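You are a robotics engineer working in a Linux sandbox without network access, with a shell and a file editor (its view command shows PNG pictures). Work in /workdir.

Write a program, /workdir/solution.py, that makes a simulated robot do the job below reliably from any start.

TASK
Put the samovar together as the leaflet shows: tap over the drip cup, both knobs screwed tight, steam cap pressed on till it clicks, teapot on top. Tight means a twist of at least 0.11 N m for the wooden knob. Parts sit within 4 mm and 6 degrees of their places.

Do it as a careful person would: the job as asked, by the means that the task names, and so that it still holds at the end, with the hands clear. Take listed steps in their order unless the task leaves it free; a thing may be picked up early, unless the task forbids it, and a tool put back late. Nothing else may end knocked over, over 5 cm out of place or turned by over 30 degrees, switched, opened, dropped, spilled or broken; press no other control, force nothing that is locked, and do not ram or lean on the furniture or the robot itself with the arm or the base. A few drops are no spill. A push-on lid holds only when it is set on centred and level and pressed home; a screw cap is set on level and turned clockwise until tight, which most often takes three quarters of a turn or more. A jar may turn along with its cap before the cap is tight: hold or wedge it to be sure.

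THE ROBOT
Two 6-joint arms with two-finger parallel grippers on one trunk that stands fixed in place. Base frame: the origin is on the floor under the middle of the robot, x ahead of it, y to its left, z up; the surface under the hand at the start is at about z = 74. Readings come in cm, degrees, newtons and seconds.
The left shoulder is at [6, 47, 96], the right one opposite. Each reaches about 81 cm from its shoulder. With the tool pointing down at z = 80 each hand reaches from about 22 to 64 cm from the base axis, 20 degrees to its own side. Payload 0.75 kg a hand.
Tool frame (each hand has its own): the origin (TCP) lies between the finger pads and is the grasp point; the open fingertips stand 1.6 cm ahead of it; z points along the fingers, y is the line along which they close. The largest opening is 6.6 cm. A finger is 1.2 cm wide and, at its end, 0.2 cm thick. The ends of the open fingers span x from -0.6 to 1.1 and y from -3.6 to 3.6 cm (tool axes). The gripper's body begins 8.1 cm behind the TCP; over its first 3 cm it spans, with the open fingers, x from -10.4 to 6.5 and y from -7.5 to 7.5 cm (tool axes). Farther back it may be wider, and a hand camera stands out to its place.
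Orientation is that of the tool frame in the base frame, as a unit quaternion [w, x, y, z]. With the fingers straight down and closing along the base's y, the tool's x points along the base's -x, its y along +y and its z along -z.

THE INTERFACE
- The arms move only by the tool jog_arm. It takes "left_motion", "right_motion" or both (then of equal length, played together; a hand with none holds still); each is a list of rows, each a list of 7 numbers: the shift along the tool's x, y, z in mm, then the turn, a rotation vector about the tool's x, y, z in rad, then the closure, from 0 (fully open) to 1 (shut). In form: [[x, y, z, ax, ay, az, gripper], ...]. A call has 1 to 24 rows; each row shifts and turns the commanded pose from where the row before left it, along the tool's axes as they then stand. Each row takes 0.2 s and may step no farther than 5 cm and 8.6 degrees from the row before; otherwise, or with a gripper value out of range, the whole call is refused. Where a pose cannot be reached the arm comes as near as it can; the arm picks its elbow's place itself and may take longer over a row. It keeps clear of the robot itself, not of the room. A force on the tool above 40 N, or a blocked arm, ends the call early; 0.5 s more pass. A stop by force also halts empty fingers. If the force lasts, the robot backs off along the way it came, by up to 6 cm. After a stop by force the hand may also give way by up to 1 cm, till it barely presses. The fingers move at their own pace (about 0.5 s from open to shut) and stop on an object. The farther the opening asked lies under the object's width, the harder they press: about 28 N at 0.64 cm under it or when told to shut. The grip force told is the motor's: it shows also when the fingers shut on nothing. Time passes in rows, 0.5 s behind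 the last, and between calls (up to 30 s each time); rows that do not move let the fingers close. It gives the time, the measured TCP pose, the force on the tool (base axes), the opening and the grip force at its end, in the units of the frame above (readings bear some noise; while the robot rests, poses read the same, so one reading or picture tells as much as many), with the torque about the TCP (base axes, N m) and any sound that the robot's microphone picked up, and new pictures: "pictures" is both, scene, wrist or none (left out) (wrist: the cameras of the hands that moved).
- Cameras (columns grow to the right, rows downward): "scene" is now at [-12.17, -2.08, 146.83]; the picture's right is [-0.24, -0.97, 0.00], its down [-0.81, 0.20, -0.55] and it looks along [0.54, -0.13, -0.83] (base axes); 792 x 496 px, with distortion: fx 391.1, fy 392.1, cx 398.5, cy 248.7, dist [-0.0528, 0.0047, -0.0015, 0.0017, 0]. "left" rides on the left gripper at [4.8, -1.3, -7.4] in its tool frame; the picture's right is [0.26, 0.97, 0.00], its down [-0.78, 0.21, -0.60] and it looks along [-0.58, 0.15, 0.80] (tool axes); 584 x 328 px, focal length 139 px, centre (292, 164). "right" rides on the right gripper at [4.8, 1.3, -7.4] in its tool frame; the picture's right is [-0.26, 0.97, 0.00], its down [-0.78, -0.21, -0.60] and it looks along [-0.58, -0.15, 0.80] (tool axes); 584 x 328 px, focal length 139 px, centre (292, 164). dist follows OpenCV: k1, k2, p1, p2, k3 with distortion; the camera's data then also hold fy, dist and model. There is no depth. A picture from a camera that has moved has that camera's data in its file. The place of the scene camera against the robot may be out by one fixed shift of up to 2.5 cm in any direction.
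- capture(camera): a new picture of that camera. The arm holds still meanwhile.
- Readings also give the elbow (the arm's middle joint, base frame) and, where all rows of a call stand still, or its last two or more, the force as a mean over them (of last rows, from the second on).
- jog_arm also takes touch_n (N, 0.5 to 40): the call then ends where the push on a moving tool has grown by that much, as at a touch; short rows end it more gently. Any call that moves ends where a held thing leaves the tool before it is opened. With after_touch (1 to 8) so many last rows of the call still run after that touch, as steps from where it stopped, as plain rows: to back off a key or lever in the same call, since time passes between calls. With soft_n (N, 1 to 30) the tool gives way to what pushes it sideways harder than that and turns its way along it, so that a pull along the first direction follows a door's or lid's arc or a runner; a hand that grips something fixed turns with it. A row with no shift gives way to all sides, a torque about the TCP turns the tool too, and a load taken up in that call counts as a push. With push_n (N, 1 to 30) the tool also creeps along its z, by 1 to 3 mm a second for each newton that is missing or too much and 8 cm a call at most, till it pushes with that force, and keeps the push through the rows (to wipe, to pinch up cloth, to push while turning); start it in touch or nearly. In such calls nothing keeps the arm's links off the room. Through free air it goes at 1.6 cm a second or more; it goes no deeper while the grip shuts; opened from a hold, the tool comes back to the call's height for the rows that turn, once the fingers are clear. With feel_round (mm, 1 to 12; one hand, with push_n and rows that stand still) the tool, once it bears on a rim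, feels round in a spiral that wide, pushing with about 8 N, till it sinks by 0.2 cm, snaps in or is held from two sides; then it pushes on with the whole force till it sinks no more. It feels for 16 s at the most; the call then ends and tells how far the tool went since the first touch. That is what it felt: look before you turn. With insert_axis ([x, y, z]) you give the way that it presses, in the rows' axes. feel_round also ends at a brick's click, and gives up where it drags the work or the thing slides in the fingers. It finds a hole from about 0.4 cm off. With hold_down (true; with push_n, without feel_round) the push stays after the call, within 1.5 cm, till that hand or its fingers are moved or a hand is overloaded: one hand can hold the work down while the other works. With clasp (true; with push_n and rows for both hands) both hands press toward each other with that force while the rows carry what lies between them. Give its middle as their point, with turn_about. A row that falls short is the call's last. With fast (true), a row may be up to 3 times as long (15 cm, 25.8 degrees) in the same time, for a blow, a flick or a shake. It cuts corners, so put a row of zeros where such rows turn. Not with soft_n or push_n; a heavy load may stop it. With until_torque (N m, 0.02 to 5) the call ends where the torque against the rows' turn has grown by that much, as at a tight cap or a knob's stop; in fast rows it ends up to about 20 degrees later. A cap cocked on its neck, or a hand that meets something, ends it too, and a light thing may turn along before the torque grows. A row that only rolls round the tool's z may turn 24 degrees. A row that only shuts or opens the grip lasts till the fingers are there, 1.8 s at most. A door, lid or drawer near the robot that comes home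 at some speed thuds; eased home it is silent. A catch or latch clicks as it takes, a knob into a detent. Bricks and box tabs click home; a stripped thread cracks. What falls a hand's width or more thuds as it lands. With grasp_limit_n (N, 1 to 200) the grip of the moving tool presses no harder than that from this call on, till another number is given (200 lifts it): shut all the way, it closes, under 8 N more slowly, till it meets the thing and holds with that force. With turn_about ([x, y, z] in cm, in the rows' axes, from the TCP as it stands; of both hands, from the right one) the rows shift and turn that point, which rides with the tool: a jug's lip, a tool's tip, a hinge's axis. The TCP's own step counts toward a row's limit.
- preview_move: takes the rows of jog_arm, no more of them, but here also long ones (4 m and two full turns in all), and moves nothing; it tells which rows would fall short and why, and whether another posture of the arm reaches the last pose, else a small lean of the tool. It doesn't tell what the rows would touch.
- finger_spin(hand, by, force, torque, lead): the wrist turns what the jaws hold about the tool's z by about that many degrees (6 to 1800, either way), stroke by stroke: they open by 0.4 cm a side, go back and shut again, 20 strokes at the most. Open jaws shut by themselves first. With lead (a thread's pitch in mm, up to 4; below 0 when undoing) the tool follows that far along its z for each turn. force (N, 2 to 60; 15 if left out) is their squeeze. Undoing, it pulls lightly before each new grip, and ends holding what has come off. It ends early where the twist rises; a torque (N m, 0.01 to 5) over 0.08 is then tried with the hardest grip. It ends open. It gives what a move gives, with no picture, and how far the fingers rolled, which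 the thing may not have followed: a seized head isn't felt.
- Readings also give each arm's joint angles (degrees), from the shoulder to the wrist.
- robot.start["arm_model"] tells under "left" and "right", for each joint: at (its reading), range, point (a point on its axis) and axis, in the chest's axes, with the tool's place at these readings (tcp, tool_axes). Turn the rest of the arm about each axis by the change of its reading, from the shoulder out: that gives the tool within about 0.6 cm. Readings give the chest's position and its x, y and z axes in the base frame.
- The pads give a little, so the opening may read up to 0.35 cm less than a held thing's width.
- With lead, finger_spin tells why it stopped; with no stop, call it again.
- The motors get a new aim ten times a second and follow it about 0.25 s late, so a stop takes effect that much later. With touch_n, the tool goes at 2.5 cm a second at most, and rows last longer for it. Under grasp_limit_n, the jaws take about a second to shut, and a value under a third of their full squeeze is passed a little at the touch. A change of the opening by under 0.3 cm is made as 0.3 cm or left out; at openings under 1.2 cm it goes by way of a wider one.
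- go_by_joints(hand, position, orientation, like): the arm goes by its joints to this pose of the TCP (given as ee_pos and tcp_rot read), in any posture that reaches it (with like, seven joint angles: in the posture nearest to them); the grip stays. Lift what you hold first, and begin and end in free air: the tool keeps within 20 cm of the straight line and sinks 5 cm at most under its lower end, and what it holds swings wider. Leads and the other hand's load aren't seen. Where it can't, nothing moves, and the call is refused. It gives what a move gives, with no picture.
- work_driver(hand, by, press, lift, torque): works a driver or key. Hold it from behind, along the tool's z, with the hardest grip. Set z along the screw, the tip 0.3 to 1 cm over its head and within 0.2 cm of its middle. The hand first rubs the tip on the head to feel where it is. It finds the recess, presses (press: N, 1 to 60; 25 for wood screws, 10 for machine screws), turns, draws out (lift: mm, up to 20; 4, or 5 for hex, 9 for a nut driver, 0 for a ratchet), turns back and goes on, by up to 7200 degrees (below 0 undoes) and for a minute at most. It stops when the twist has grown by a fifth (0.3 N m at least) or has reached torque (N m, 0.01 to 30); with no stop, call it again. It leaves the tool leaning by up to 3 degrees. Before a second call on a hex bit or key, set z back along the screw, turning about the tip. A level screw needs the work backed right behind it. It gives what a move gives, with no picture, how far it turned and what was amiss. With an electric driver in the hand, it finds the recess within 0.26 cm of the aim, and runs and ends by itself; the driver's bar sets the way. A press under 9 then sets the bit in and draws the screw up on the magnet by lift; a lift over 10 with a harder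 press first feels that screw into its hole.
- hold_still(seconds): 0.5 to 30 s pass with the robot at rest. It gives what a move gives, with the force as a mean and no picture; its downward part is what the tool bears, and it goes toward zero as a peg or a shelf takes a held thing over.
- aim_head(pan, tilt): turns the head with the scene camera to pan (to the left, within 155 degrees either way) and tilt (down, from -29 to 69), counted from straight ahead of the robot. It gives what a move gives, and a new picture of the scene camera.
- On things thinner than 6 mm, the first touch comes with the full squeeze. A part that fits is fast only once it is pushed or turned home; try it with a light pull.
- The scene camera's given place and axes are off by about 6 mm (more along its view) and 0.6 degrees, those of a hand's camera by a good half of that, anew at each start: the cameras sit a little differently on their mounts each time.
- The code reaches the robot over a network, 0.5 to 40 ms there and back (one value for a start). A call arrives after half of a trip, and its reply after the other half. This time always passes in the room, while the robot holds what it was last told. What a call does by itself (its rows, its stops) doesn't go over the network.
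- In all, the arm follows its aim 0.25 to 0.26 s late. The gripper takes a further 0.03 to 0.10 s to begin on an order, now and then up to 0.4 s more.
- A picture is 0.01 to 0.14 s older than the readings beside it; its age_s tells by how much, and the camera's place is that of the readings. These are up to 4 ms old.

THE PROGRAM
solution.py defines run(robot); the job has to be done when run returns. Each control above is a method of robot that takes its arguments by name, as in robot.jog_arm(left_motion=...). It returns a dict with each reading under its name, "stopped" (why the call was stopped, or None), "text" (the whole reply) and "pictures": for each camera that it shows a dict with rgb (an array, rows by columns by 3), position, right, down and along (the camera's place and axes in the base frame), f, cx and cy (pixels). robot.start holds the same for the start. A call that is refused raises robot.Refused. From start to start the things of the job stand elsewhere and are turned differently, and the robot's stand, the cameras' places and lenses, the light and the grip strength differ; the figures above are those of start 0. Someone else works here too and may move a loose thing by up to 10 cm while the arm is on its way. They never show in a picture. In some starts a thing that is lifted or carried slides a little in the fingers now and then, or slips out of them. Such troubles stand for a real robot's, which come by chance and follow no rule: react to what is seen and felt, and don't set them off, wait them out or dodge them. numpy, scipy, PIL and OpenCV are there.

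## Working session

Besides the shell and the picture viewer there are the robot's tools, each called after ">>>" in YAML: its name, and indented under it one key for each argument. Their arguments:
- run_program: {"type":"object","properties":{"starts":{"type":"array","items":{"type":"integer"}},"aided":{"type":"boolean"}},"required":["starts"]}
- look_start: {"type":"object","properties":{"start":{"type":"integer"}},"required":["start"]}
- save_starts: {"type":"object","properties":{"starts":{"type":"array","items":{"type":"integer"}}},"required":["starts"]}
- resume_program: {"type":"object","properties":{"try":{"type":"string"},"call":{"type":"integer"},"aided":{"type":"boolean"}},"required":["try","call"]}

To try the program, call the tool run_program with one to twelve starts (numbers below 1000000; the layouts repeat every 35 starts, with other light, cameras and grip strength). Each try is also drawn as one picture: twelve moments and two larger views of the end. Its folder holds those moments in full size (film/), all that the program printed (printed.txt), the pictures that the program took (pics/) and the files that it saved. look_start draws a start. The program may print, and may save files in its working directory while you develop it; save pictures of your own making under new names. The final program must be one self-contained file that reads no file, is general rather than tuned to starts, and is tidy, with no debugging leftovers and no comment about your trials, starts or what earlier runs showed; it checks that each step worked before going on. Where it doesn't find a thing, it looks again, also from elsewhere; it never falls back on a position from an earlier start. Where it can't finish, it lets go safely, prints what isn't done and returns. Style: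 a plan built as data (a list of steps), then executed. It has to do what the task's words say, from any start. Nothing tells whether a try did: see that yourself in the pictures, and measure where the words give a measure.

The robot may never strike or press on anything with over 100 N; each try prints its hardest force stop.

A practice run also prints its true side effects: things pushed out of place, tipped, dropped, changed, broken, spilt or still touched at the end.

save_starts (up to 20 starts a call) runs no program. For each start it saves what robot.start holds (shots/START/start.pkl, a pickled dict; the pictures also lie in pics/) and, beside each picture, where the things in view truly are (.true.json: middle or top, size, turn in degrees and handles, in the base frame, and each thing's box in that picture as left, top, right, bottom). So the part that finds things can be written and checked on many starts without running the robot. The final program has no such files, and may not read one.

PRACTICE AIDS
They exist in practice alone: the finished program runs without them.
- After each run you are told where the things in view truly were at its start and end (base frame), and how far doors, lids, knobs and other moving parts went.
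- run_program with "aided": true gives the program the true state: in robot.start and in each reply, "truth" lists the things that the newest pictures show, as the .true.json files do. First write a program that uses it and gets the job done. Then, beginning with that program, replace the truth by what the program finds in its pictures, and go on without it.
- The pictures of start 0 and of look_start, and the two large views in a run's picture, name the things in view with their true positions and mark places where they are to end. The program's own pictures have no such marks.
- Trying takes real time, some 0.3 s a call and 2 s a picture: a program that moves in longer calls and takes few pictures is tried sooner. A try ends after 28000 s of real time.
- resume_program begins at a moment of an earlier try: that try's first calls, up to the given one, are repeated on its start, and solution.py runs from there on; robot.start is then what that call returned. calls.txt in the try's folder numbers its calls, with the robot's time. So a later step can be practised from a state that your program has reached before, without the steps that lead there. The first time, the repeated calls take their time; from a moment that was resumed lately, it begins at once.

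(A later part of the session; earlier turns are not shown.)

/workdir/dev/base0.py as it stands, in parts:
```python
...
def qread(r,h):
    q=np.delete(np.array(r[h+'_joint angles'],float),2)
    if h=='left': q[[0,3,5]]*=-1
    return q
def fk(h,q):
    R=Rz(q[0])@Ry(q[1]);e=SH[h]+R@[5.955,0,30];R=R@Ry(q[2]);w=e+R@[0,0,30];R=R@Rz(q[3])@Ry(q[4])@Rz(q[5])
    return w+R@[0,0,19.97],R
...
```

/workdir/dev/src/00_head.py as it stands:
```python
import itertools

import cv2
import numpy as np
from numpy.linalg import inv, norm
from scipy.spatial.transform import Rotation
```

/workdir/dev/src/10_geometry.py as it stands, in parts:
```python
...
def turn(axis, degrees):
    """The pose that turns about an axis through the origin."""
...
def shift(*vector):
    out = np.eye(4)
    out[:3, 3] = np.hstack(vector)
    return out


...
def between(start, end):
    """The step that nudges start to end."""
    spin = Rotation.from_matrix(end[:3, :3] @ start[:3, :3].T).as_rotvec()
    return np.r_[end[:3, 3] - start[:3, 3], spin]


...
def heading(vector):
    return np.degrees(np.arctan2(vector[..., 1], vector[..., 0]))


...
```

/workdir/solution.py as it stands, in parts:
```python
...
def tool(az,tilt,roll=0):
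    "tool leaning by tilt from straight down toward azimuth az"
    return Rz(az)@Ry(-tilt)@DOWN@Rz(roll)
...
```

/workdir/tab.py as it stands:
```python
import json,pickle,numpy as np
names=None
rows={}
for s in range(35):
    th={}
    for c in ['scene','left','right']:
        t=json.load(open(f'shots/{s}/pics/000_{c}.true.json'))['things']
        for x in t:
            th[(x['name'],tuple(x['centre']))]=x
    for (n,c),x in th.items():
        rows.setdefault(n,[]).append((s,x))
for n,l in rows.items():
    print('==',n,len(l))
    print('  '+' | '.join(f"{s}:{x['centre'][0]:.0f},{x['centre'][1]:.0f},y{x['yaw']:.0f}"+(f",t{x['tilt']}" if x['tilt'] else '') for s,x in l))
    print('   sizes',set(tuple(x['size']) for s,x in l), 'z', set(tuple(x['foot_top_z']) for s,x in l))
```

```bash
cd /workdir && cat dev/a4.py && python3 tab.py | head -60; cat shots/0/pics/000_scene.true.json | head -50; ls shots/0/pics shots/0
```

```text
import pickle,numpy as np
exec(open('base0.py').read())
D=pickle.load(open('err.pkl','rb'))
def axes(h,q):
    R1=Rz(q[0]);R2=R1@Ry(q[1]);e=SH[h]+R2@[5.955,0,30];R3=R2@Ry(q[2]);w=e+R3@[0,0,30];R4=R3@Rz(q[3]);R5=R4@Ry(q[4]);R6=R5@Rz(q[5]);t=w+R6@[0,0,19.97]
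    A=np.array([R1[:,2],R1[:,1],R1[:,1],R3[:,2],R4[:,1],R5[:,2]]);O=np.array([SH[h],SH[h],e,w,w,w])
    J=np.vstack([np.cross(A,t-O).T,A.T])
    ms=[(.8,SH[h]+R2@[2,0,20],2),(.9,e+R3@[0,0,17],4),(.9,w+R6@[0,0,8],6)]
    tau=np.array([sum(m*9.81*np.cross(c-O[j],[0,0,-1])@A[j]/100 for m,c,k in ms if j<k+(k==4)*0) for j in range(6)])
    return J,tau,R6,t,(R2[:,2],R3[:,2])
def cols(h,q,kind):
    J,tau,R,t,L=axes(h,q);C=[]
    if 'o' in kind: C+=list(J.T*np.pi/180)
    if 't' in kind: C+=[np.r_[R[:,i],0,0,0] for i in range(3)]+[np.r_[0,0,0,R[:,i]]*np.pi/180 for i in range(3)]
    if 'g' in kind: C+=[J[:,j]*tau[j]*np.pi/180 for j in (1,2,4)]
    if 'b' in kind: C+=[np.r_[np.eye(3)[i],0,0,0] for i in range(3)]+[np.r_[np.cross(np.eye(3)[i],t-SH[h]),np.eye(3)[i]]*np.pi/180 for i in range(2)]
    if 'l' in kind: C+=[np.r_[l,0,0,0] for l in L]
    if 's' in kind: C+=[J[:,j]*(q[j]-[0,20,80,0,70,0][j])/100*np.pi/180 for j in range(6)]
    if 'h' in kind: C+=[J[:,j]*f(np.radians(q[j]))*np.pi/180 for j in range(6) for f in (np.sin,np.cos)]
    return np.array(C).T
for run in ('007_start10','007_start45','008_start16'):
  for h in ('right','left'):
    d=[x for x in D if x[0]==run and x[1]==h and x[5]>.5 and x[7][:3].max()<.08]
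    S=np.r_[1,1,1,[57.3/2]*3]
    print(run,h,len(d))
    for kind in ('t','ot','otg','otgbl','otgs','otgh'):
        A=np.vstack([cols(h,x[2],kind)*S[:,None] for x in d]);y=np.concatenate([x[4]*S for x in d]);w=np.ones(len(y))
        for _ in range(5):
            p=np.linalg.solve(A.T*w@A+np.eye(A.shape[1])*.003,A.T*w@y);e=y-A@p;w=1/(1+(e/.3)**2)
        e=e.reshape(-1,6);print('  ',kind.ljust(6),np.median(abs(e),0)*1.48*[1,1,1,2,2,2],p if kind=='otg' else '')
== samovar foot 35
  0:44,-4,y-94 | 1:57,9,y-105 | 2:50,-3,y-88 | 3:47,-2,y-112 | 4:58,12,y-77 | 5:46,1,y-85 | 6:49,4,y-103 | 7:41,2,y-82 | 8:64,14,y123 | 9:58,12,y-89 | 10:47,6,y-96 | 11:43,-4,y-90 | 12:46,2,y-92 | 13:53,1,y-90 | 14:38,11,y-90 | 15:57,-6,y96 | 16:45,5,y-91 | 17:49,4,y-82 | 18:44,-3,y-86 | 19:53,12,y-85 | 20:54,-2,y-93 | 21:43,13,y-98 | 22:46,0,y-76 | 23:49,-10,y-91 | 24:60,19,y63 | 25:43,6,y-90 | 26:42,9,y-95 | 27:49,11,y-89 | 28:54,6,y-121 | 29:52,2,y91 | 30:49,2,y-99 | 31:71,16,y85 | 32:45,-4,y12 | 33:56,5,y99 | 34:41,10,y-95
   sizes {(12.0, 23.8, 6.2)} z {(74.0, 80.2)}
== ash pan 35
  0:33,-17,y45 | 1:46,-10,y-101 | 2:33,-12,y178 | 3:40,-18,y-112 | 4:36,1,y161 | 5:26,-23,y78 | 6:39,-9,y88 | 7:62,3,y79 | 8:39,-34,y58 | 9:40,-27,y-159 | 10:26,-6,y49 | 11:61,1,y-16 | 12:35,-14,y84 | 13:37,-18,y-28 | 14:30,-3,y-68 | 15:33,-36,y-160 | 16:30,-12,y64 | 17:41,-9,y-88 | 18:37,-16,y-86 | 19:36,3,y-70 | 20:36,-24,y-116 | 21:64,16,y35 | 22:28,-7,y31 | 23:30,-34,y-94 | 24:31,26,y-165 | 25:30,20,y-15 | 26:26,-5,y6 | 27:30,12,y132 | 28:39,-20,y-144 | 29:23,6,y-118 | 30:36,-32,y86 | 31:50,14,y149 | 32:28,-18,y-145 | 33:37,8,y-58 | 34:27,-9,y-89
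   sizes {(5.2, 5.2, 2.0)} z {(74.0, 76.0)}
== iron grate 35
  0:34,-26,y-90 | 1:38,-10,y163 | 2:37,-24,y-104 | 3:37,-27,y103 | 4:28,-16,y-56 | 5:37,-24,y-71 | 6:41,-18,y-151 | 7:36,-19,y154 | 8:43,4,y151 | 9:40,-14,y-15 | 10:36,-12,y115 | 11:36,-18,y61 | 12:34,-28,y-99 | 13:45,-19,y-88 | 14:32,-14,y68 | 15:35,-25,y172 | 16:33,-24,y-79 | 17:33,-17,y85 | 18:34,-25,y-96 | 19:40,-7,y-92 | 20:45,-23,y-76 | 21:34,-9,y110 | 22:25,-22,y-60 | 23:39,-26,y151 | 24:22,-12,y-88 | 25:35,-12,y104 | 26:35,-14,y2 | 27:37,-10,y8 | 28:30,-14,y-95 | 29:32,-4,y104 | 30:38,-20,y-110 | 31:32,-6,y81 | 32:36,-30,y-125 | 33:43,-19,y173 | 34:34,-19,y-115
   sizes {(6.7, 6.7, 2.8)} z {(74.0, 76.8)}
== samovar urn 35
  0:64,21,y72 | 1:56,36,y89 | 2:50,20,y-12 | 3:60,28,y-149 | 4:54,39,y-173 | 5:69,27,y148 | 6:59,33,y123 | 7:51,27,y-176 | 8:69,45,y-163 | 9:59,36,y104 | 10:54,34,y-76 | 11:55,30,y114 | 12:63,28,y143 | 13:69,28,y158 | 14:61,36,y148 | 15:45,16,y-90 | 16:55,34,y-122 | 17:55,35,y87 | 18:59,23,y-76 | 19:58,38,y158 | 20:66,24,y-180 | 21:54,38,y3 | 22:60,24,y2 | 23:59,21,y110 | 24:57,46,y168 | 25:61,29,y-74 | 26:53,34,y-93 | 27:53,38,y0 | 28:52,37,y77 | 29:60,28,y156 | 30:57,30,y154 | 31:50,42,y-176 | 32:55,29,y-162 | 33:67,42,y-143 | 34:61,41,y-97
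   sizes {(25.0, 23.8, 17.8)} z {(74.0, 91.8)}
== ring lid 35
  0:49,-22,y-106 | 1:61,-12,y-173 | 2:51,-21,y-88 | 3:54,-26,y95 | 4:52,-7,y99 | 5:56,-19,y-99 | 6:60,-18,y-103 | 7:52,-17,y-104 | 8:68,-12,y94 | 9:60,-12,y-167 | 10:52,-14,y-91 | 11:52,-25,y12 | 12:50,-16,y-99 | 13:62,-18,y-43 | 14:49,-8,y-83 | 15:50,-29,y-90 | 16:51,-12,y-96 | 17:56,-18,y118 | 18:53,-24,y58 | 19:58,-9,y-180 | 20:60,-22,y-93 | 21:52,-7,y-95 | 22:53,-23,y-122 | 23:56,-34,y-95 | 24:47,-14,y178 | 25:52,-14,y-92 | 26:54,-9,y-96 | 27:52,-8,y12 | 28:54,-16,y-179 | 29:37,-21,y-93 | 30:54,-22,y-96 | 31:51,-5,y-90 | 32:57,-32,y-21 | 33:62,-15,y-94 | 34:55,-10,y-109
   sizes {(16.2, 16.2, 3.4)} z {(74.0, 77.4)}
== samovar crown 35
  0:54,-46,y-54 | 1:65,-36,y-162 | 2:55,-39,y-33 | 3:53,-44,y-100 | 4:52,-24,y113 | 5:52,-40,y-47 | 6:62,-37,y-98 | 7:51,-36,y-123 | 8:62,-38,y4 | 9:57,-30,y-125 | 10:55,-31,y55 | 11:52,-42,y-165 | 12:53,-38,y-84 | 13:65,-47,y157 | 14:48,-25,y157 | 15:53,-56,y34 | 16:58,-37,y130 | 17:54,-43,y-68 | 18:57,-49,y19 | 19:62,-28,y67 | 20:58,-49,y92 | 21:57,-33,y-118 | 22:57,-45,y-150 | 23:62,-51,y-50 | 24:50,-36,y-145 | 25:55,-31,y-119 | 26:50,-28,y165 | 27:60,-34,y42 | 28:51,-32,y167 | 29:53,-35,y-109 | 30:55,-42,y65 | 31:56,-21,y-71 | 32:60,-52,y-70 | 33:59,-31,y-179 | 34:55,-28,y120
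   sizes {(8.6, 8.4, 4.5)} z {(74.0, 78.5)}
== small teapot 35
  0:36,-53,y-168 | 1:44,-44,y-88 | 2:33,-42,y-105 | 3:38,-47,y-74 | 4:35,-32,y117 | 5:36,-42,y-131 | 6:47,-47,y-55 | 7:36,-42,y112 | 8:49,-39,y-90 | 9:37,-36,y179 | 10:33,-37,y156 | 11:38,-53,y-65 | 12:32,-46,y-49 | 13:50,-40,y-76 | 14:28,-36,y-48 | 15:37,-46,y0 | 16:37,-41,y-22 | 17:38,-48,y-104 | 18:36,-46,y-137 | 19:44,-28,y-46 | 20:46,-42,y105 | 21:38,-33,y-172 | 22:41,-45,y78 | 23:37,-50,y-179 | 24:34,-36,y-70 | 25:38,-34,y112 | 26:36,-38,y-77 | 27:40,-34,y-33 | 28:39,-36,y81 | 29:38,-48,y75 | 30:31,-47,y-88 | 31:32,-17,y-171 | 32:44,-54,y-106 | 33:44,-37,y177 | 34:40,-41,y-70
   sizes {(15.4, 8.8, 7.9)} z {(74.0, 81.9)}
== small teapot lid 35
  0:25,-35,y122 | 1:46,-27,y-70 | 2:25,-24,y157 | 3:27,-16,y125 | 4:48,-44,y104 | 5:28,-4,y-112 | 6:38,-30,y24 | 7:30,-28,y5 | 8:44,-12,y16 | 9:37,-3,y154 | 10:30,-22,y-82 | 11:35,-37,y-37 | 12:26,-31,y-103 | 13:38,-30,y-97 | 14:21,-4,y18 | 15:39,-58,y171 | 16:45,-26,y-139 | 17:37,-28,y87 | 18:25,-26,y157 | 19:30,-26,y-104 | 20:36,-9,y-177 | 21:34,-22,y-91 | 22:27,-33,y-16 | 23:40,-36,y-12 | 24:31,-12,y-8 | 25:26,-28,y117 | 26:36,-25,y4 | 27:31,-20,y87 | 28:26,-29,y62 | 29:22,-18,y-102 | 30:29,-10,y58 | 31:32,3,y82 | 32:32,-45,y-101 | 33:62,-44,y-156 | 34:24,-23,y-92
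   sizes {(5.6, 5.6, 3.3)} z {(74.0, 77.3)}
== tap key 35
  0:40,28,y54 | 1:40,46,y-66 | 2:30,23,y121 | 3:36,12,y-43 | 4:33,48,y40 | 5:39,15,y-49 | 6:31,5,y154 | 7:42,46,y-52 | 8:50,50,y-4 | 9:34,32,y-30 | 10:33,49,y-77 | 11:30,43,y80 | 12:24,41,y-166 | 13:49,44,y40 | 14:35,52,y-88 | 15:36,36,y127 | 16:32,18,y83 | 17:40,33,y73 | 18:22,12,y-61 | 19:35,30,y48 | 20:54,44,y-131 | 21:30,36,y35 | 22:32,24,y-5 | 23:37,39,y146 | 24:27,35,y16 | 25:26,30,y-127 | 26:29,50,y-158 | 27:32,56,y-10 | 28:34,39,y-8 | 29:31,34,y82 | 30:36,20,y-89 | 31:43,58,y8 | 32:32,10,y-109 | 33:46,44,y147 | 34:30,49,y-125
   sizes {(3.2, 1.8, 6.3)} z {(74.0, 80.3)}
== wooden knob 70
  0:33,9,y133,t92 | 0:26,-11,y72,t92 | 1:35,14,y-108,t92 | 1:36,52,y-8,t92 | 2:22,-6,y-169,t92 | 2:30,10,y43,t92 | 3:34,22,y122,t92 | 3:29,19,y63,t92 | 4:31,22,y-166,t92 | 4:28,15,y-142,t92 | 5:32,13,y-119,t92 | 5:26,-12,y-147,t92 | 6:33,0,y20,t92 | 6:35,25,y-35,t92 | 7:28,27,y52,t92 | 7:34,-11,y12,t92 | 8:33,-13,y-60,t92 | 8:42,28,y92,t92 | 9:41,20,y20,t92 | 9:38,54,y77,t92 | 10:31,22,y-174,t92 | 10:27,9,y-147,t92 | 11:31,16,y-51,t92 | 11:26,-10,y145,t92 | 12:27,12,y-160,t92 | 12:42,35,y56,t92 | 13:43,14,y-56,t92 | 13:36,7,y-133,t92 | 14:56,12,y180,t92 | 14:31,32,y-166,t92 | 15:35,-14,y162,t92 | 15:29,9,y24,t92 | 16:27,13,y16,t92 | 16:25,-3,y-80,t92 | 17:32,9,y-126,t92 | 17:29,-9,y-120,t92 | 18:39,33,y100,t92 | 18:27,-15,y94,t92 | 19:32,-15,y168,t92 | 19:38,37,y-75,t92 | 20:41,-15,y-10,t92 | 20:36,14,y40,t92 | 21:36,30,y-80,t92 | 21:25,11,y-34,t92 | 22:36,16,y-140,t92 | 22:30,8,y-115,t92 | 23:34,18,y160,t92 | 23:39,11,y5,t92 | 24:38,15,y84,t92 | 24:22,54,y175,t92 | 25:28,-6,y109,t92 | 25:39,35,y57,t92 | 26:44,52,y149,t92 | 26:24,6,y37,t92 | 27:29,50,y-92,t92 | 27:36,22,y138,t92 | 28:37,-3,y17,t92 | 28:32,14,y62,t92 | 29:30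,23,y-165,t92 | 29:32,8,y-140,t92 | 30:29,22,y-95,t92 | 30:31,1,y108,t92 | 31:26,22,y-176,t92 | 31:31,13,y161,t92 | 32:57,-3,y65,t92 | 32:67,-15,y-85,t92 | 33:37,26,y-79,t92 | 33:55,18,y-151,t92 | 34:25,0,y-92,t92 | 34:64,8,y-57,t92
   sizes {(2.5, 2.5, 3.6)} z {(73.9, 76.6)}
== steam cap 35
  0:62,-3,y96 | 1:56,-24,y-2 | 2:24,-14,y35 | 3:30,-5,y-16 | 4:41,19,y122 | 5:26,24,y178 | 6:32,-14,y-27 | 7:30,21,y130 | 8:40,-4,y54 | 9:30,-10,y27 | 10:27,-14,y129 | 11:52,7,y15 | 12:33,12,y-70 | 13:33,-10,y-51 | 14:33,21,y-91 | 15:39,-8,y-31 | 16:38,-11,y-104 | 17:51,-32,y111 | 18:32,-33,y-116 | 19:45,-15,y-37 | 20:42,12,y-104 | 21:25,-12,y-161 | 22:39,-15,y42 | 23:34,4,y-47 | 24:33,3,y-158 | 25:56,-3,y19 | 26:26,14,y35 | 27:43,-22,y116 | 28:28,-41,y180 | 29:29,-33,y-15 | 30:39,-13,y33 | 31:45,23,y94 | 32:59,-14,y-40 | 33:46,20,y-44 | 34:35,20,y1
   sizes {(1.9, 1.9, 2.1)} z {(74.0, 76.1)}
== key block 34
  0:30,31,y-90 | 1:40,41,y-90 | 2:30,31,y-90 | 3:30,31,y-90 | 4:30,41,y-90 | 5:30,36,y-90 | 6:35,36,y-90 | 7:30,36,y-90 | 8:40,41,y-90 | 9:35,41,y-90 | 10:30,41,y-90 | 11:30,31,y-90 | 12:30,36,y-90 | 13:40,36,y-90 | 14:25,46,y-90 | 15:30,26,y-90 | 16:30,41,y-90 | 17:35,36,y-90 | 18:30,31,y-90 | 20:40,36,y-90 | 21:30,46,y-90 | 22:30,36,y-90 | 23:35,26,y-90 | 24:25,46,y-90 | 25:30,41,y-90 | 26:30,41,y-90 | 27:35,46,y-90 | 28:30,36,y-90 | 29:25,36,y-90 | 30:30,36,y-90 | 31:30,51,y-90 | 32:35,26,y-90 | 33:40,41,y-90 | 34:30,41,y-90
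   sizes {(6.0, 4.0, 2.2)} z {(74.0, 76.2)}
== leaflet 8
  5:78,-22,y-90 | 7:78,-29,y-99 | 10:74,-17,y-91 | 12:78,-18,y-97 | 14:72,-18,y-82 | 15:76,-44,y-74 | 24:73,-18,y-96 | 31:75,-15,y-90
   sizes {(42.0, 19.3, 26.5)} z {(74.0, 100.5)}
{"time_s": 0.0, "things": [{"name": "samovar foot", "centre": [43.6, -3.5, 77.1], "size": [12.0, 23.8, 6.2], "yaw": -94.0, "tilt": 0, "foot_top_z": [74.0, 80.2], "box": [312, 175, 366, 263]}, {"name": "ash pan", "centre": [33.3, -17.0, 75.0], "size": [5.2, 5.2, 2.0], "yaw": 45.0, "tilt": 0, "foot_top_z": [74.0, 76.0], "box": [397, 235, 421, 259]}, {"name": "iron grate", "centre": [34.0, -26.5, 75.4], "size": [6.7, 6.7, 2.8], "yaw": -90.0, "tilt": 0, "foot_top_z": [74.0, 76.8], "box": [433, 226, 463, 250]}, {"name": "samovar urn", "centre": [64.2, 21.4, 82.9], "size": [25.0, 23.8, 17.8], "yaw": 72.0, "tilt": 0, "foot_top_z": [74.0, 91.8], "box": [155, 132, 265, 206]}, {"name": "ring lid", "centre": [49.3, -22.4, 75.7], "size": [16.2, 16.2, 3.4], "yaw": -106.0, "tilt": 0, "foot_top_z": [74.0, 77.4], "box": [380, 166, 446, 217]}, {"name": "samovar crown", "centre": [54.1, -45.6, 76.2], "size": [8.6, 8.4, 4.5], "yaw": -54.0, "tilt": 0, "foot_top_z": [74.0, 78.5], "box": [479, 139, 514, 171]}, {"name": "small teapot", "centre": [36.0, -52.8, 77.9], "size": [15.4, 8.8, 7.9], "yaw": -168.0, "tilt": 0, "foot_top_z": [74.0, 81.9], "box": [534, 173, 583, 220]}, {"name": "small teapot lid", "centre": [24.9, -34.7, 75.6], "size": [5.6, 5.6, 3.3], "yaw": 122.0, "tilt": 0, "foot_top_z": [74.0, 77.3], "box": [484, 251, 510, 274]}, {"name": "tap key", "centre": [39.6, 27.8, 77.1], "size": [3.2, 1.8, 6.3], "yaw": 54.0, "tilt": 0, "foot_top_z": [74.0, 80.3], "box": [187, 249, 206, 269]}, {"name": "wooden knob", "centre": [33.3, 9.0, 75.2], "size": [2.5,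 2.5, 3.6], "yaw": 133.0, "tilt": 92, "foot_top_z": [73.9, 76.6], "box": [282, 261, 299, 279]}, {"name": "wooden knob", "centre": [26.3, -10.9, 75.2], "size": [2.5, 2.5, 3.6], "yaw": 72.0, "tilt": 92, "foot_top_z": [73.9, 76.6], "box": [380, 273, 398, 286]}, {"name": "steam cap", "centre": [62.4, -2.8, 75.0], "size": [1.9, 1.9, 2.1], "yaw": 96.0, "tilt": 0, "foot_top_z": [74.0, 76.1], "box": [322, 162, 331, 172]}, {"name": "key block", "centre": [30.0, 31.0, 75.1], "size": [6.0, 4.0, 2.2], "yaw": -90.0, "tilt": 0, "foot_top_z": [74.0, 76.2], "box": [166, 293, 203, 321]}]}shots/0:
pics
start.pkl

shots/0/pics:
000_left.json
000_left.png
000_left.true.json
000_right.json
000_right.png
000_right.true.json
000_scene.json
000_scene.png
000_scene.true.json
```

View /workdir/start0/pics/000_scene.png

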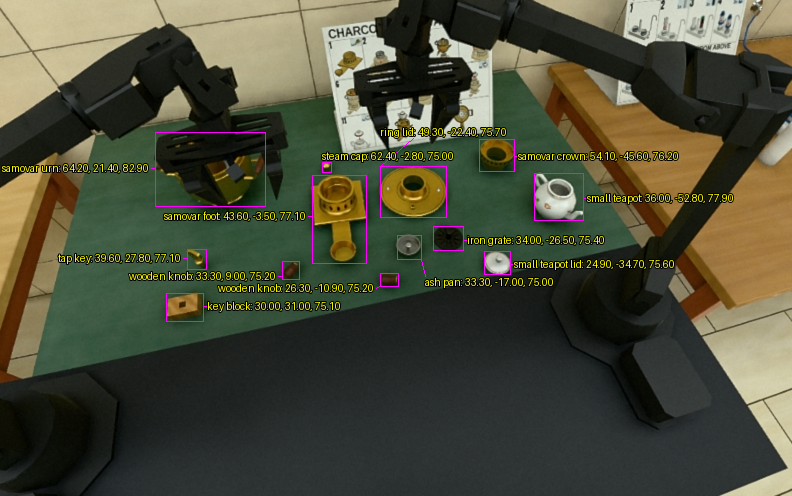

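```bash
cd /workdir/dev && python3 a4.py 2>&1 | grep -v -E "otgs|otgh" | cut -c1-200; python3 - <<'E'
import pickle,numpy as np
exec(open('/workdir/dev/base0.py').read())
for s in (0,5,13,22):
    r=pickle.load(open(f'/workdir/shots/{s}/start.pkl','rb'))
    print(s,r['right_ee_pos'],r['right_tcp_rot'],r['right_joint angles'],fk('right',qread(r,'right'))[0]-r['right_ee_pos'],fk('left',qread(r,'left'))[0]-r['left_ee_pos'],r['chest position'])
print(r.keys());print(r['arm_model']['right'])
L=pickle.load(open('/workdir/runs/008_start16/log.pkl','rb'))
for t,r,c in L:
    if r['stopped'] : print(r['text']);break
print(L[5][1]['text'])
E
```

```text
007_start10 right 11
   t      [0.37 0.16 0.09 0.27 1.42 0.27] 
   ot     [0.05 0.08 0.15 0.09 0.15 0.09] 
   otg    [0.04 0.09 0.12 0.13 0.18 0.07] [ 0.59 -0.86  1.05  0.79 -2.23  1.   -0.07 -0.13  0.76  0.66 -0.38  1.    0.06 -0.1  -0.51]
   otgbl  [0.04 0.03 0.08 0.07 0.18 0.06] 
007_start10 left 14
   t      [0.22 0.24 0.1  0.24 0.44 0.22] 
   ot     [0.17 0.11 0.12 0.09 0.24 0.15] 
   otg    [0.18 0.12 0.1  0.07 0.26 0.15] [ 0.19 -0.07 -0.47  0.06  1.1   1.16  0.23 -0.05  0.29 -0.04 -0.02  1.16 -0.    0.07  0.4 ]
   otgbl  [0.08 0.07 0.05 0.07 0.18 0.12] 
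007_start45 right 14
   t      [0.35 0.19 0.11 0.19 1.73 0.38] 
   ot     [0.14 0.1  0.18 0.15 0.25 0.09] 
   otg    [0.13 0.13 0.13 0.12 0.23 0.1 ] [ 0.53 -1.03  1.1   0.88 -2.31  1.3   0.32  0.05  0.03  0.48 -0.47  1.3   0.05 -0.05 -0.83]
   otgbl  [0.08 0.04 0.09 0.13 0.24 0.09] 
007_start45 left 22
   t      [0.22 0.24 0.09 0.22 0.27 0.21] 
   ot     [0.08 0.08 0.11 0.16 0.14 0.13] 
   otg    [0.08 0.08 0.09 0.18 0.14 0.13] [ 0.23  0.27 -0.57  0.13  1.11  1.08 -0.08 -0.11  0.09 -0.09  0.56  1.08 -0.02  0.1  -0.  ]
   otgbl  [0.06 0.06 0.07 0.12 0.11 0.13] 
008_start16 right 25
   t      [0.29 0.44 0.22 1.03 1.53 0.91] 
   ot     [0.15 0.07 0.08 0.44 0.23 0.28] 
   otg    [0.16 0.08 0.09 0.48 0.27 0.3 ] [-1.18 -1.15  0.81  2.67 -0.46  0.44 -0.28  0.2   0.43 -0.47 -0.18  0.44  0.01  0.05  0.51]
   otgbl  [0.12 0.11 0.09 0.28 0.29 0.26] 
008_start16 left 11
   t      [0.13 0.1  0.13 0.22 0.22 0.42] 
   ot     [0.08 0.08 0.11 0.17 0.29 0.14] 
   otg    [0.09 0.11 0.08 0.1  0.26 0.15] [-0.43 -0.89  0.86  0.74 -0.76 -0.16  0.52  0.08 -0.6  -0.53 -0.12 -0.16  0.05 -0.11  0.51]
   otgbl  [0.02 0.04 0.05 0.12 0.18 0.14] 
0 [31.31, -16.29, 108.48] [-0.004, -0.002, 1.0, -0.007] [50.5, 8.6, 0.0, 74.4, -0.1, 98.0, 50.3] [ 0.03 -0.02 -0.02] [ 0.    0.03 -0.  ] [0.0, 0.0, 96.01]
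5 [37.54, -17.97, 99.56] [-0.007, -0.002, 1.0, -0.006] [42.6, 15.0, 0.0, 82.5, 0.1, 83.6, 42.3] [-0.    0.02 -0.01] [ 0.03  0.03 -0.03] [0.01, 0.01, 95.98]
13 [31.21, -16.42, 105.38] [-0.005, -0.002, 1.0, -0.006] [50.5, 7.8, 0.0, 81.4, 0.1, 91.8, 50.2] [-0.04  0.01 -0.01] [-0.01  0.04  0.  ] [-0.01, -0.01, 96.0]
22 [33.64, -10.58, 103.32] [-0.005, -0.002, 1.0, -0.008] [52.8, 20.6, 0.0, 66.9, 0.0, 93.6, 52.6] [ 0.   -0.    0.01] [ 0.02  0.02 -0.03] [0.01, -0.02, 95.99]
dict_keys(['stopped', 'text', 'time', 'left_ee_pos', 'left_tcp_rot', 'left_contact_force', 'left_wrist_torque', 'left_width', 'left_grasp_force', 'left_joint angles', 'left_elbow', 'right_ee_pos', 'right_tcp_rot', 'right_contact_force', 'right_wrist_torque', 'right_width', 'right_grasp_force', 'right_joint angles', 'right_elbow', 'chest position', 'chest axes', 'head pan, tilt', 'pictures', 'arm_model'])
{'at': [52.81, 20.61, 0.0, 66.85, 0.03, 93.65, 52.56], 'range': [[-175.0, 175.0], [-104.0, 70.0], [0.0, 0.0], [2.0, 178.0], [-175.0, 175.0], [-105.0, 126.0], [-175.0, 175.0]], 'point': [[6.0, -47.0, -4.81], [6.0, -47.0, 0.0], [6.0, -47.0, 0.0], [15.75, -34.15, 25.98], [27.83, -18.23, 26.87], [33.87, -10.27, 27.31], [33.74, -10.43, 16.84]], 'axis': [[0.0, 0.0, 1.0], [-0.7966, 0.6045, 0.0], [0.0, 0.0, 0.0], [-0.7966, 0.6045, 0.0], [0.6039, 0.7958, 0.0443], [-0.7966, 0.6045, 0.0005], [-0.0121, -0.0151, -0.9998]], 'slides': [False, False, False, False, False, False, False], 'tcp': [33.64, -10.58, 7.34], 'tool_axes': [[-0.9999, -0.0034, 0.0113], [-0.0036, 0.9999, -0.0151], [-0.0113, -0.0151, -0.9998]]}
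time: 10.2
left_ee_pos: [41.6, 54.77, 89.6]
left_tcp_rot: [-0.097, 0.0, 0.995, -0.002]
left_contact_force: [-2.3, 0.0, -0.6]
left_mean force: [-2.34, -0.54, -0.03]
left_wrist_torque: [-0.01, 0.02, -0.01]
left_width: 4.99
left_grasp_force: 0.0
left_joint angles: [-11.2, 15.5, 0.0, 102.6, -2.1, 73.0, -10.5]
left_elbow: [19.51, 49.71, 123.31]
right_ee_pos: [25.11, -46.96, 106.79]
right_tcp_rot: [-0.004, -0.003, 1.0, 0.0]
right_contact_force: [1.5, 1.1, 1.9]
right_mean force: [1.78, 0.26, 1.05]
right_wrist_torque: [-0.04, -0.04, 0.0]
right_width: 6.6
right_grasp_force: 0.0
right_joint angles: [0.1, -31.6, 0.0, 117.6, 0.0, 94.5, -0.2]
right_elbow: [-4.71, -47.0, 124.73]
left joints allow a turn about the tool's z of: [160.0, -180.0]
chest position: [-0.0, 0.01, 96.0]
chest axes: [[1.0, 0.0, 0.0], [0.0, 1.0, 0.0], [0.0, 0.0, 1.0]]
head pan, tilt: [0.1, 47.9]
```

```bash
cd /workdir/dev && cat > src/20_kinematics.py <<'E'
# ---------------------------------------------------------------- kinematics
# Joint angles are in degrees, counted alike for both arms.

HANDS = ('left', 'right')
SHOULDERS = {'left': np.array([6, 47, 96.]), 'right': np.array([6, -47, 96.])}
READING_SIGNS = {'left': np.array([-1, 1, 1, -1, 1, -1]), 'right': np.ones(6)}
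JOINT_AXES = np.array([Z, Y, Y, Z, Y, Z])
UPPER_ARM, FOREARM, HAND_LENGTH = np.array([5.955, 0, 30]), 30, 19.97
LINKS = [shift(0, 0, 0), shift(0, 0, 0), shift(UPPER_ARM), shift(0, 0, FOREARM), shift(0, 0, 0), shift(0, 0, 0)]
LOWEST, HIGHEST = np.array([-100, -70, 22, -100, 12, -165]), np.array([100, 66, 165, 100, 120, 165])
DOWN = np.diag([-1., 1, -1, 1])


def chain(hand, joints):
    """The frames of the six joints and of the tool."""
    frames = [shift(SHOULDERS[hand])]
    for k, (link, axis) in enumerate(zip(LINKS, JOINT_AXES)):
        frames.append(frames[-1] @ link @ turn(axis, joints[..., k]))
    return frames[1:] + [frames[-1] @ shift(0, 0, HAND_LENGTH)]


def jacobian(frames):
    """The tool's nudge for one degree of each joint."""
    axes = np.array([frame[:3, :3] @ axis for frame, axis in zip(frames, JOINT_AXES)])
    levers = frames[-1][:3, 3] - np.array([frame[:3, 3] for frame in frames[:6]])
    return np.radians(np.hstack([np.cross(axes, levers), axes]).T)


def solve(hand, tools):
    """Joint angles for tool poses, elbow up; a pose out of reach gets a straight arm."""
    wrist = tools[..., :3, 3] - HAND_LENGTH * tools[..., :3, 2] - SHOULDERS[hand]
    upper, crook = norm(UPPER_ARM), np.arctan2(UPPER_ARM[0], UPPER_ARM[2])
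    bend = np.arccos(np.clip(((wrist ** 2).sum(-1) - upper ** 2 - FOREARM ** 2) / (2 * upper * FOREARM), -1, 1))
    pitch = (np.arctan2(norm(wrist[..., :2], axis=-1), wrist[..., 2]) - crook
             - np.arctan2(FOREARM * np.sin(bend), upper + FOREARM * np.cos(bend)))
    waist, shoulder, elbow = heading(wrist), np.degrees(pitch), np.degrees(bend + crook)
    rest = turn(Y, -shoulder - elbow) @ turn(Z, -waist) @ tools
    return np.stack([waist, shoulder, elbow, heading(rest[..., :2, 2]), np.degrees(np.arccos(np.clip(rest[..., 2, 2], -1, 1))),
                     heading(rest[..., 2, :2] * [-1, 1])], -1)


def leeway(joints):
    """Degrees to the nearest limit of the working range."""
    return np.minimum(joints - LOWEST, HIGHEST - joints).min(-1)


def read_pose(reply, hand):
    pose = shift(reply[hand + '_ee_pos'])
    pose[:3, :3] = Rotation.from_quat(np.roll(reply[hand + '_tcp_rot'], -1)).as_matrix()
    return pose


def read_joints(reply, hand):
    """The joint readings, made finer by the tool's pose, which is told with more digits."""
    joints = np.delete(reply[hand + '_joint angles'], 2) * READING_SIGNS[hand]
    frames, weights = chain(hand, joints), np.array([200, 200, 200, 1500, 1500, 1500])
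    slopes = jacobian(frames) * weights[:, None]
    miss = between(frames[-1], read_pose(reply, hand)) * weights
    return joints + np.linalg.solve(slopes.T @ slopes + 900 * np.eye(6), slopes.T @ miss)
E
cat > e5.py <<'E'
import pickle
def say(*a):
    with open('say.txt','a') as f: print(*a,file=f)
np.set_printoptions(precision=2,suppress=True,linewidth=160)
def run(robot):
    log=[];cmd={h:read_joints(robot.start,h) for h in HANDS}
    def go(q,tag,still=0):
        n=1
        while True:
            R={}
            for h in HANDS:
                P=chain(h,np.linspace(cmd[h],q,n+1))[-1];D=inv(P[:-1])@P[1:]
                R[h]=np.c_[D[:,:3,3]*10,Rotation.from_matrix(D[:,:3,:3]).as_rotvec(),np.zeros(n)]
            if all(norm(a[:,:3],axis=1).max()<40 and norm(a[:,3:6],axis=1).max()<.14 for a in R.values()): break
            n+=1
        R={h:a.tolist()+[[0]*7]*still for h,a in R.items()}
        for i in range(0,n+still,24): r=robot.jog_arm(**{h+'_motion':a[i:i+24] for h,a in R.items()})
        for h in HANDS: cmd[h]=np.array(q,float)
        log.append((tag,np.array(q),{h:read_joints(r,h) for h in HANDS},r['stopped'],r['time'],{h:r[h+'_contact_force'] for h in HANDS}))
    for h in HANDS:
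        T=shift(25,SHOULDERS[h][1],108)@DOWN;q=solve(h,T)
        robot.go_by_joints(hand=h,position=list(T[:3,3]),orientation=[0,0,1,0],like=list(np.insert(q*READING_SIGNS[h],2,0)));cmd[h]=q
    for d,z,tilt in ((30,100,0),(42,101,0),(52,100,0),(56,104,25)):
        q=solve('right',shift(6+d,-47,z)@turn(Y,-tilt)@DOWN)
        s=np.array([1,1,-1,1,1,1.])
        go(q-3*s,'a');go(q,'up');go(q,'wait')
        for i in range(1,9): go(q+.07*i*s,'small')
        go(q+3*s,'up');go(q+6*s,'up');go(q+3*s,'down');go(q,'down')
        for i in range(1,9): go(q-.07*i*s,'small')
        for i in range(1,13): go(q+(.15*i-.56)*s,'rev')
        for i in range(1,5): go(q+(1.24+.5*i)*s,'mid')
    pickle.dump(log,open('log.pkl','wb'))
E
cat src/00_head.py src/10_geometry.py src/20_kinematics.py e5.py > ../solution.py; python3 - <<'E'
exec(open('/workdir/solution.py').read())
q=np.array([[10,20,80,15,70,-100.],[-30,-20,120,-40,30,150]]);print(solve('left',chain('left',q)[-1]))
import glob
r=pickle.load(open('/workdir/shots/22/start.pkl','rb'));print(read_joints(r,'right'),r['arm_model']['right']['at'])
E
```

```text
[[  10.   20.   80.   15.   70. -100.]
 [ -30.  -20.  120.  -40.   30.  150.]]
[52.82 20.61 66.9  -0.04 93.59 52.6 ] [52.81, 20.61, 0.0, 66.85, 0.03, 93.65, 52.56]
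```

>>> run_program:
  starts: [10,16,3]
  aided: true

```text
start 10: the program ran to its end; ended at 120 s after 158 calls; force stops 0; side effects: none; picture: runs/009_start10/film.png
truly, at the start (base frame, cm): samovar foot middle [46.8, 6.3, 77.1], turned -96.0 degrees; ash pan middle [26.1, -5.5, 75.0], turned 49.0 degrees; iron grate middle [35.8, -12.2, 75.4], turned 115.0 degrees; samovar urn middle [53.6, 34.0, 82.9], turned -76.0 degrees; ring lid middle [51.6, -13.8, 75.7], turned -91.0 degrees; samovar crown middle [54.7, -31.4, 76.2], turned 55.0 degrees; small teapot middle [32.6, -37.3, 77.9], turned 156.0 degrees; small teapot lid middle [29.7, -21.5, 75.6], turned -82.0 degrees; tap key middle [32.7, 48.9, 77.1], turned -77.0 degrees; wooden knob middle [30.6, 21.9, 75.2], turned -174.0 degrees; wooden knob middle [26.9, 8.8, 75.2], turned -147.0 degrees; steam cap middle [27.4, -13.5, 75.0], turned 129.0 degrees; key block middle [30.0, 41.0, 75.1], turned -90.0 degrees; leaflet middle [74.5, -17.0, 87.3], turned -91.0 degrees
truly, at the end (base frame, cm): samovar foot middle [46.8, 6.3, 77.1], turned -96.0 degrees; ash pan middle [26.1, -5.5, 75.0], turned 49.0 degrees; iron grate middle [35.8, -12.2, 75.4], turned 115.0 degrees; samovar urn middle [45.1, 31.6, 82.9], turned -76.0 degrees; ring lid middle [51.6, -13.8, 75.7], turned -91.0 degrees; samovar crown middle [54.7, -31.4, 76.2], turned 55.0 degrees; small teapot middle [32.6, -37.3, 77.9], turned 156.0 degrees; small teapot lid middle [29.7, -21.5, 75.6], turned -82.0 degrees; tap key middle [32.7, 48.9, 77.1], turned -77.0 degrees; wooden knob middle [30.6, 21.9, 75.2], turned -174.0 degrees; wooden knob middle [26.9, 8.8, 75.2], turned -147.0 degrees; steam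 cap middle [27.4, -13.5, 75.0], turned 129.0 degrees; leaflet middle [74.5, -17.0, 87.3], turned -91.0 degrees; key block middle [30.0, 41.0, 75.1], turned -90.0 degrees

start 16: the program ran to its end; ended at 121 s after 158 calls; force stops 0; side effects: none; picture: runs/009_start16/film.png
truly, at the start (base frame, cm): samovar foot middle [44.7, 4.9, 77.1], turned -91.0 degrees; ash pan middle [29.8, -11.9, 75.0], turned 64.0 degrees; iron grate middle [33.0, -23.6, 75.4], turned -79.0 degrees; samovar urn middle [54.6, 34.2, 82.9], turned -122.0 degrees; ring lid middle [51.1, -11.7, 75.7], turned -96.0 degrees; samovar crown middle [58.1, -36.7, 76.2], turned 130.0 degrees; small teapot middle [37.4, -41.2, 77.9], turned -22.0 degrees; small teapot lid middle [45.4, -26.5, 75.6], turned -139.0 degrees; tap key middle [31.8, 18.4, 77.1], turned 83.0 degrees; wooden knob middle [27.0, 12.8, 75.2], turned 16.0 degrees; wooden knob middle [25.3, -3.3, 75.2], turned -80.0 degrees; steam cap middle [38.3, -11.0, 75.0], turned -104.0 degrees; key block middle [30.0, 41.0, 75.1], turned -90.0 degrees
truly, at the end (base frame, cm): samovar foot middle [44.7, 4.9, 77.1], turned -91.0 degrees; ash pan middle [29.8, -11.9, 75.0], turned 64.0 degrees; iron grate middle [33.0, -23.6, 75.4], turned -79.0 degrees; samovar urn middle [54.6, 34.2, 82.9], turned -122.0 degrees; ring lid middle [51.1, -11.7, 75.7], turned -96.0 degrees; samovar crown middle [58.1, -36.7, 76.2], turned 130.0 degrees; small teapot middle [37.4, -41.2, 77.9], turned -22.0 degrees; small teapot lid middle [45.4, -26.5, 75.6], turned -139.0 degrees; tap key middle [31.8, 18.4, 77.1], turned 83.0 degrees; wooden knob middle [27.0, 12.8, 75.2], turned 16.0 degrees; wooden knob middle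 [25.3, -3.3, 75.2], turned -80.0 degrees; steam cap middle [38.3, -11.0, 75.0], turned -104.0 degrees; leaflet middle [76.2, -13.4, 87.3], turned -88.0 degrees; key block middle [30.0, 41.0, 75.1], turned -90.0 degrees

start 3: the program ran to its end; ended at 125 s after 158 calls; force stops 0; side effects: none; picture: runs/009_start3/film.png
truly, at the start (base frame, cm): samovar foot middle [46.6, -2.3, 77.1], turned -112.0 degrees; ash pan middle [39.5, -17.6, 75.0], turned -112.0 degrees; iron grate middle [36.6, -27.4, 75.4], turned 103.0 degrees; samovar urn middle [60.1, 28.1, 82.9], turned -149.0 degrees; ring lid middle [54.3, -26.5, 75.7], turned 95.0 degrees; samovar crown middle [53.2, -44.4, 76.2], turned -100.0 degrees; small teapot middle [38.5, -47.0, 77.9], turned -74.0 degrees; small teapot lid middle [27.2, -16.3, 75.6], turned 125.0 degrees; tap key middle [36.4, 11.7, 77.1], turned -43.0 degrees; wooden knob middle [33.6, 21.5, 75.2], turned 122.0 degrees; wooden knob middle [28.7, 18.6, 75.2], turned 63.0 degrees; steam cap middle [29.6, -4.7, 75.0], turned -16.0 degrees; key block middle [30.0, 31.0, 75.1], turned -90.0 degrees
truly, at the end (base frame, cm): samovar foot middle [46.6, -2.3, 77.1], turned -112.0 degrees; ash pan middle [39.5, -17.6, 75.0], turned -112.0 degrees; iron grate middle [36.6, -27.4, 75.4], turned 103.0 degrees; samovar urn middle [60.1, 28.1, 82.9], turned -149.0 degrees; ring lid middle [54.3, -26.5, 75.7], turned 95.0 degrees; samovar crown middle [53.2, -44.4, 76.2], turned -100.0 degrees; small teapot middle [38.5, -47.0, 77.9], turned -74.0 degrees; small teapot lid middle [27.2, -16.3, 75.6], turned 125.0 degrees; tap key middle [36.4, 11.7, 77.1], turned -43.0 degrees; wooden knob middle [33.6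, 21.5, 75.2], turned 122.0 degrees; wooden knob middle [28.7, 18.6, 75.2], turned 63.0 degrees; steam cap middle [29.6, -4.7, 75.0], turned -16.0 degrees; leaflet middle [78.5, -33.8, 87.3], turned -93.0 degrees
```

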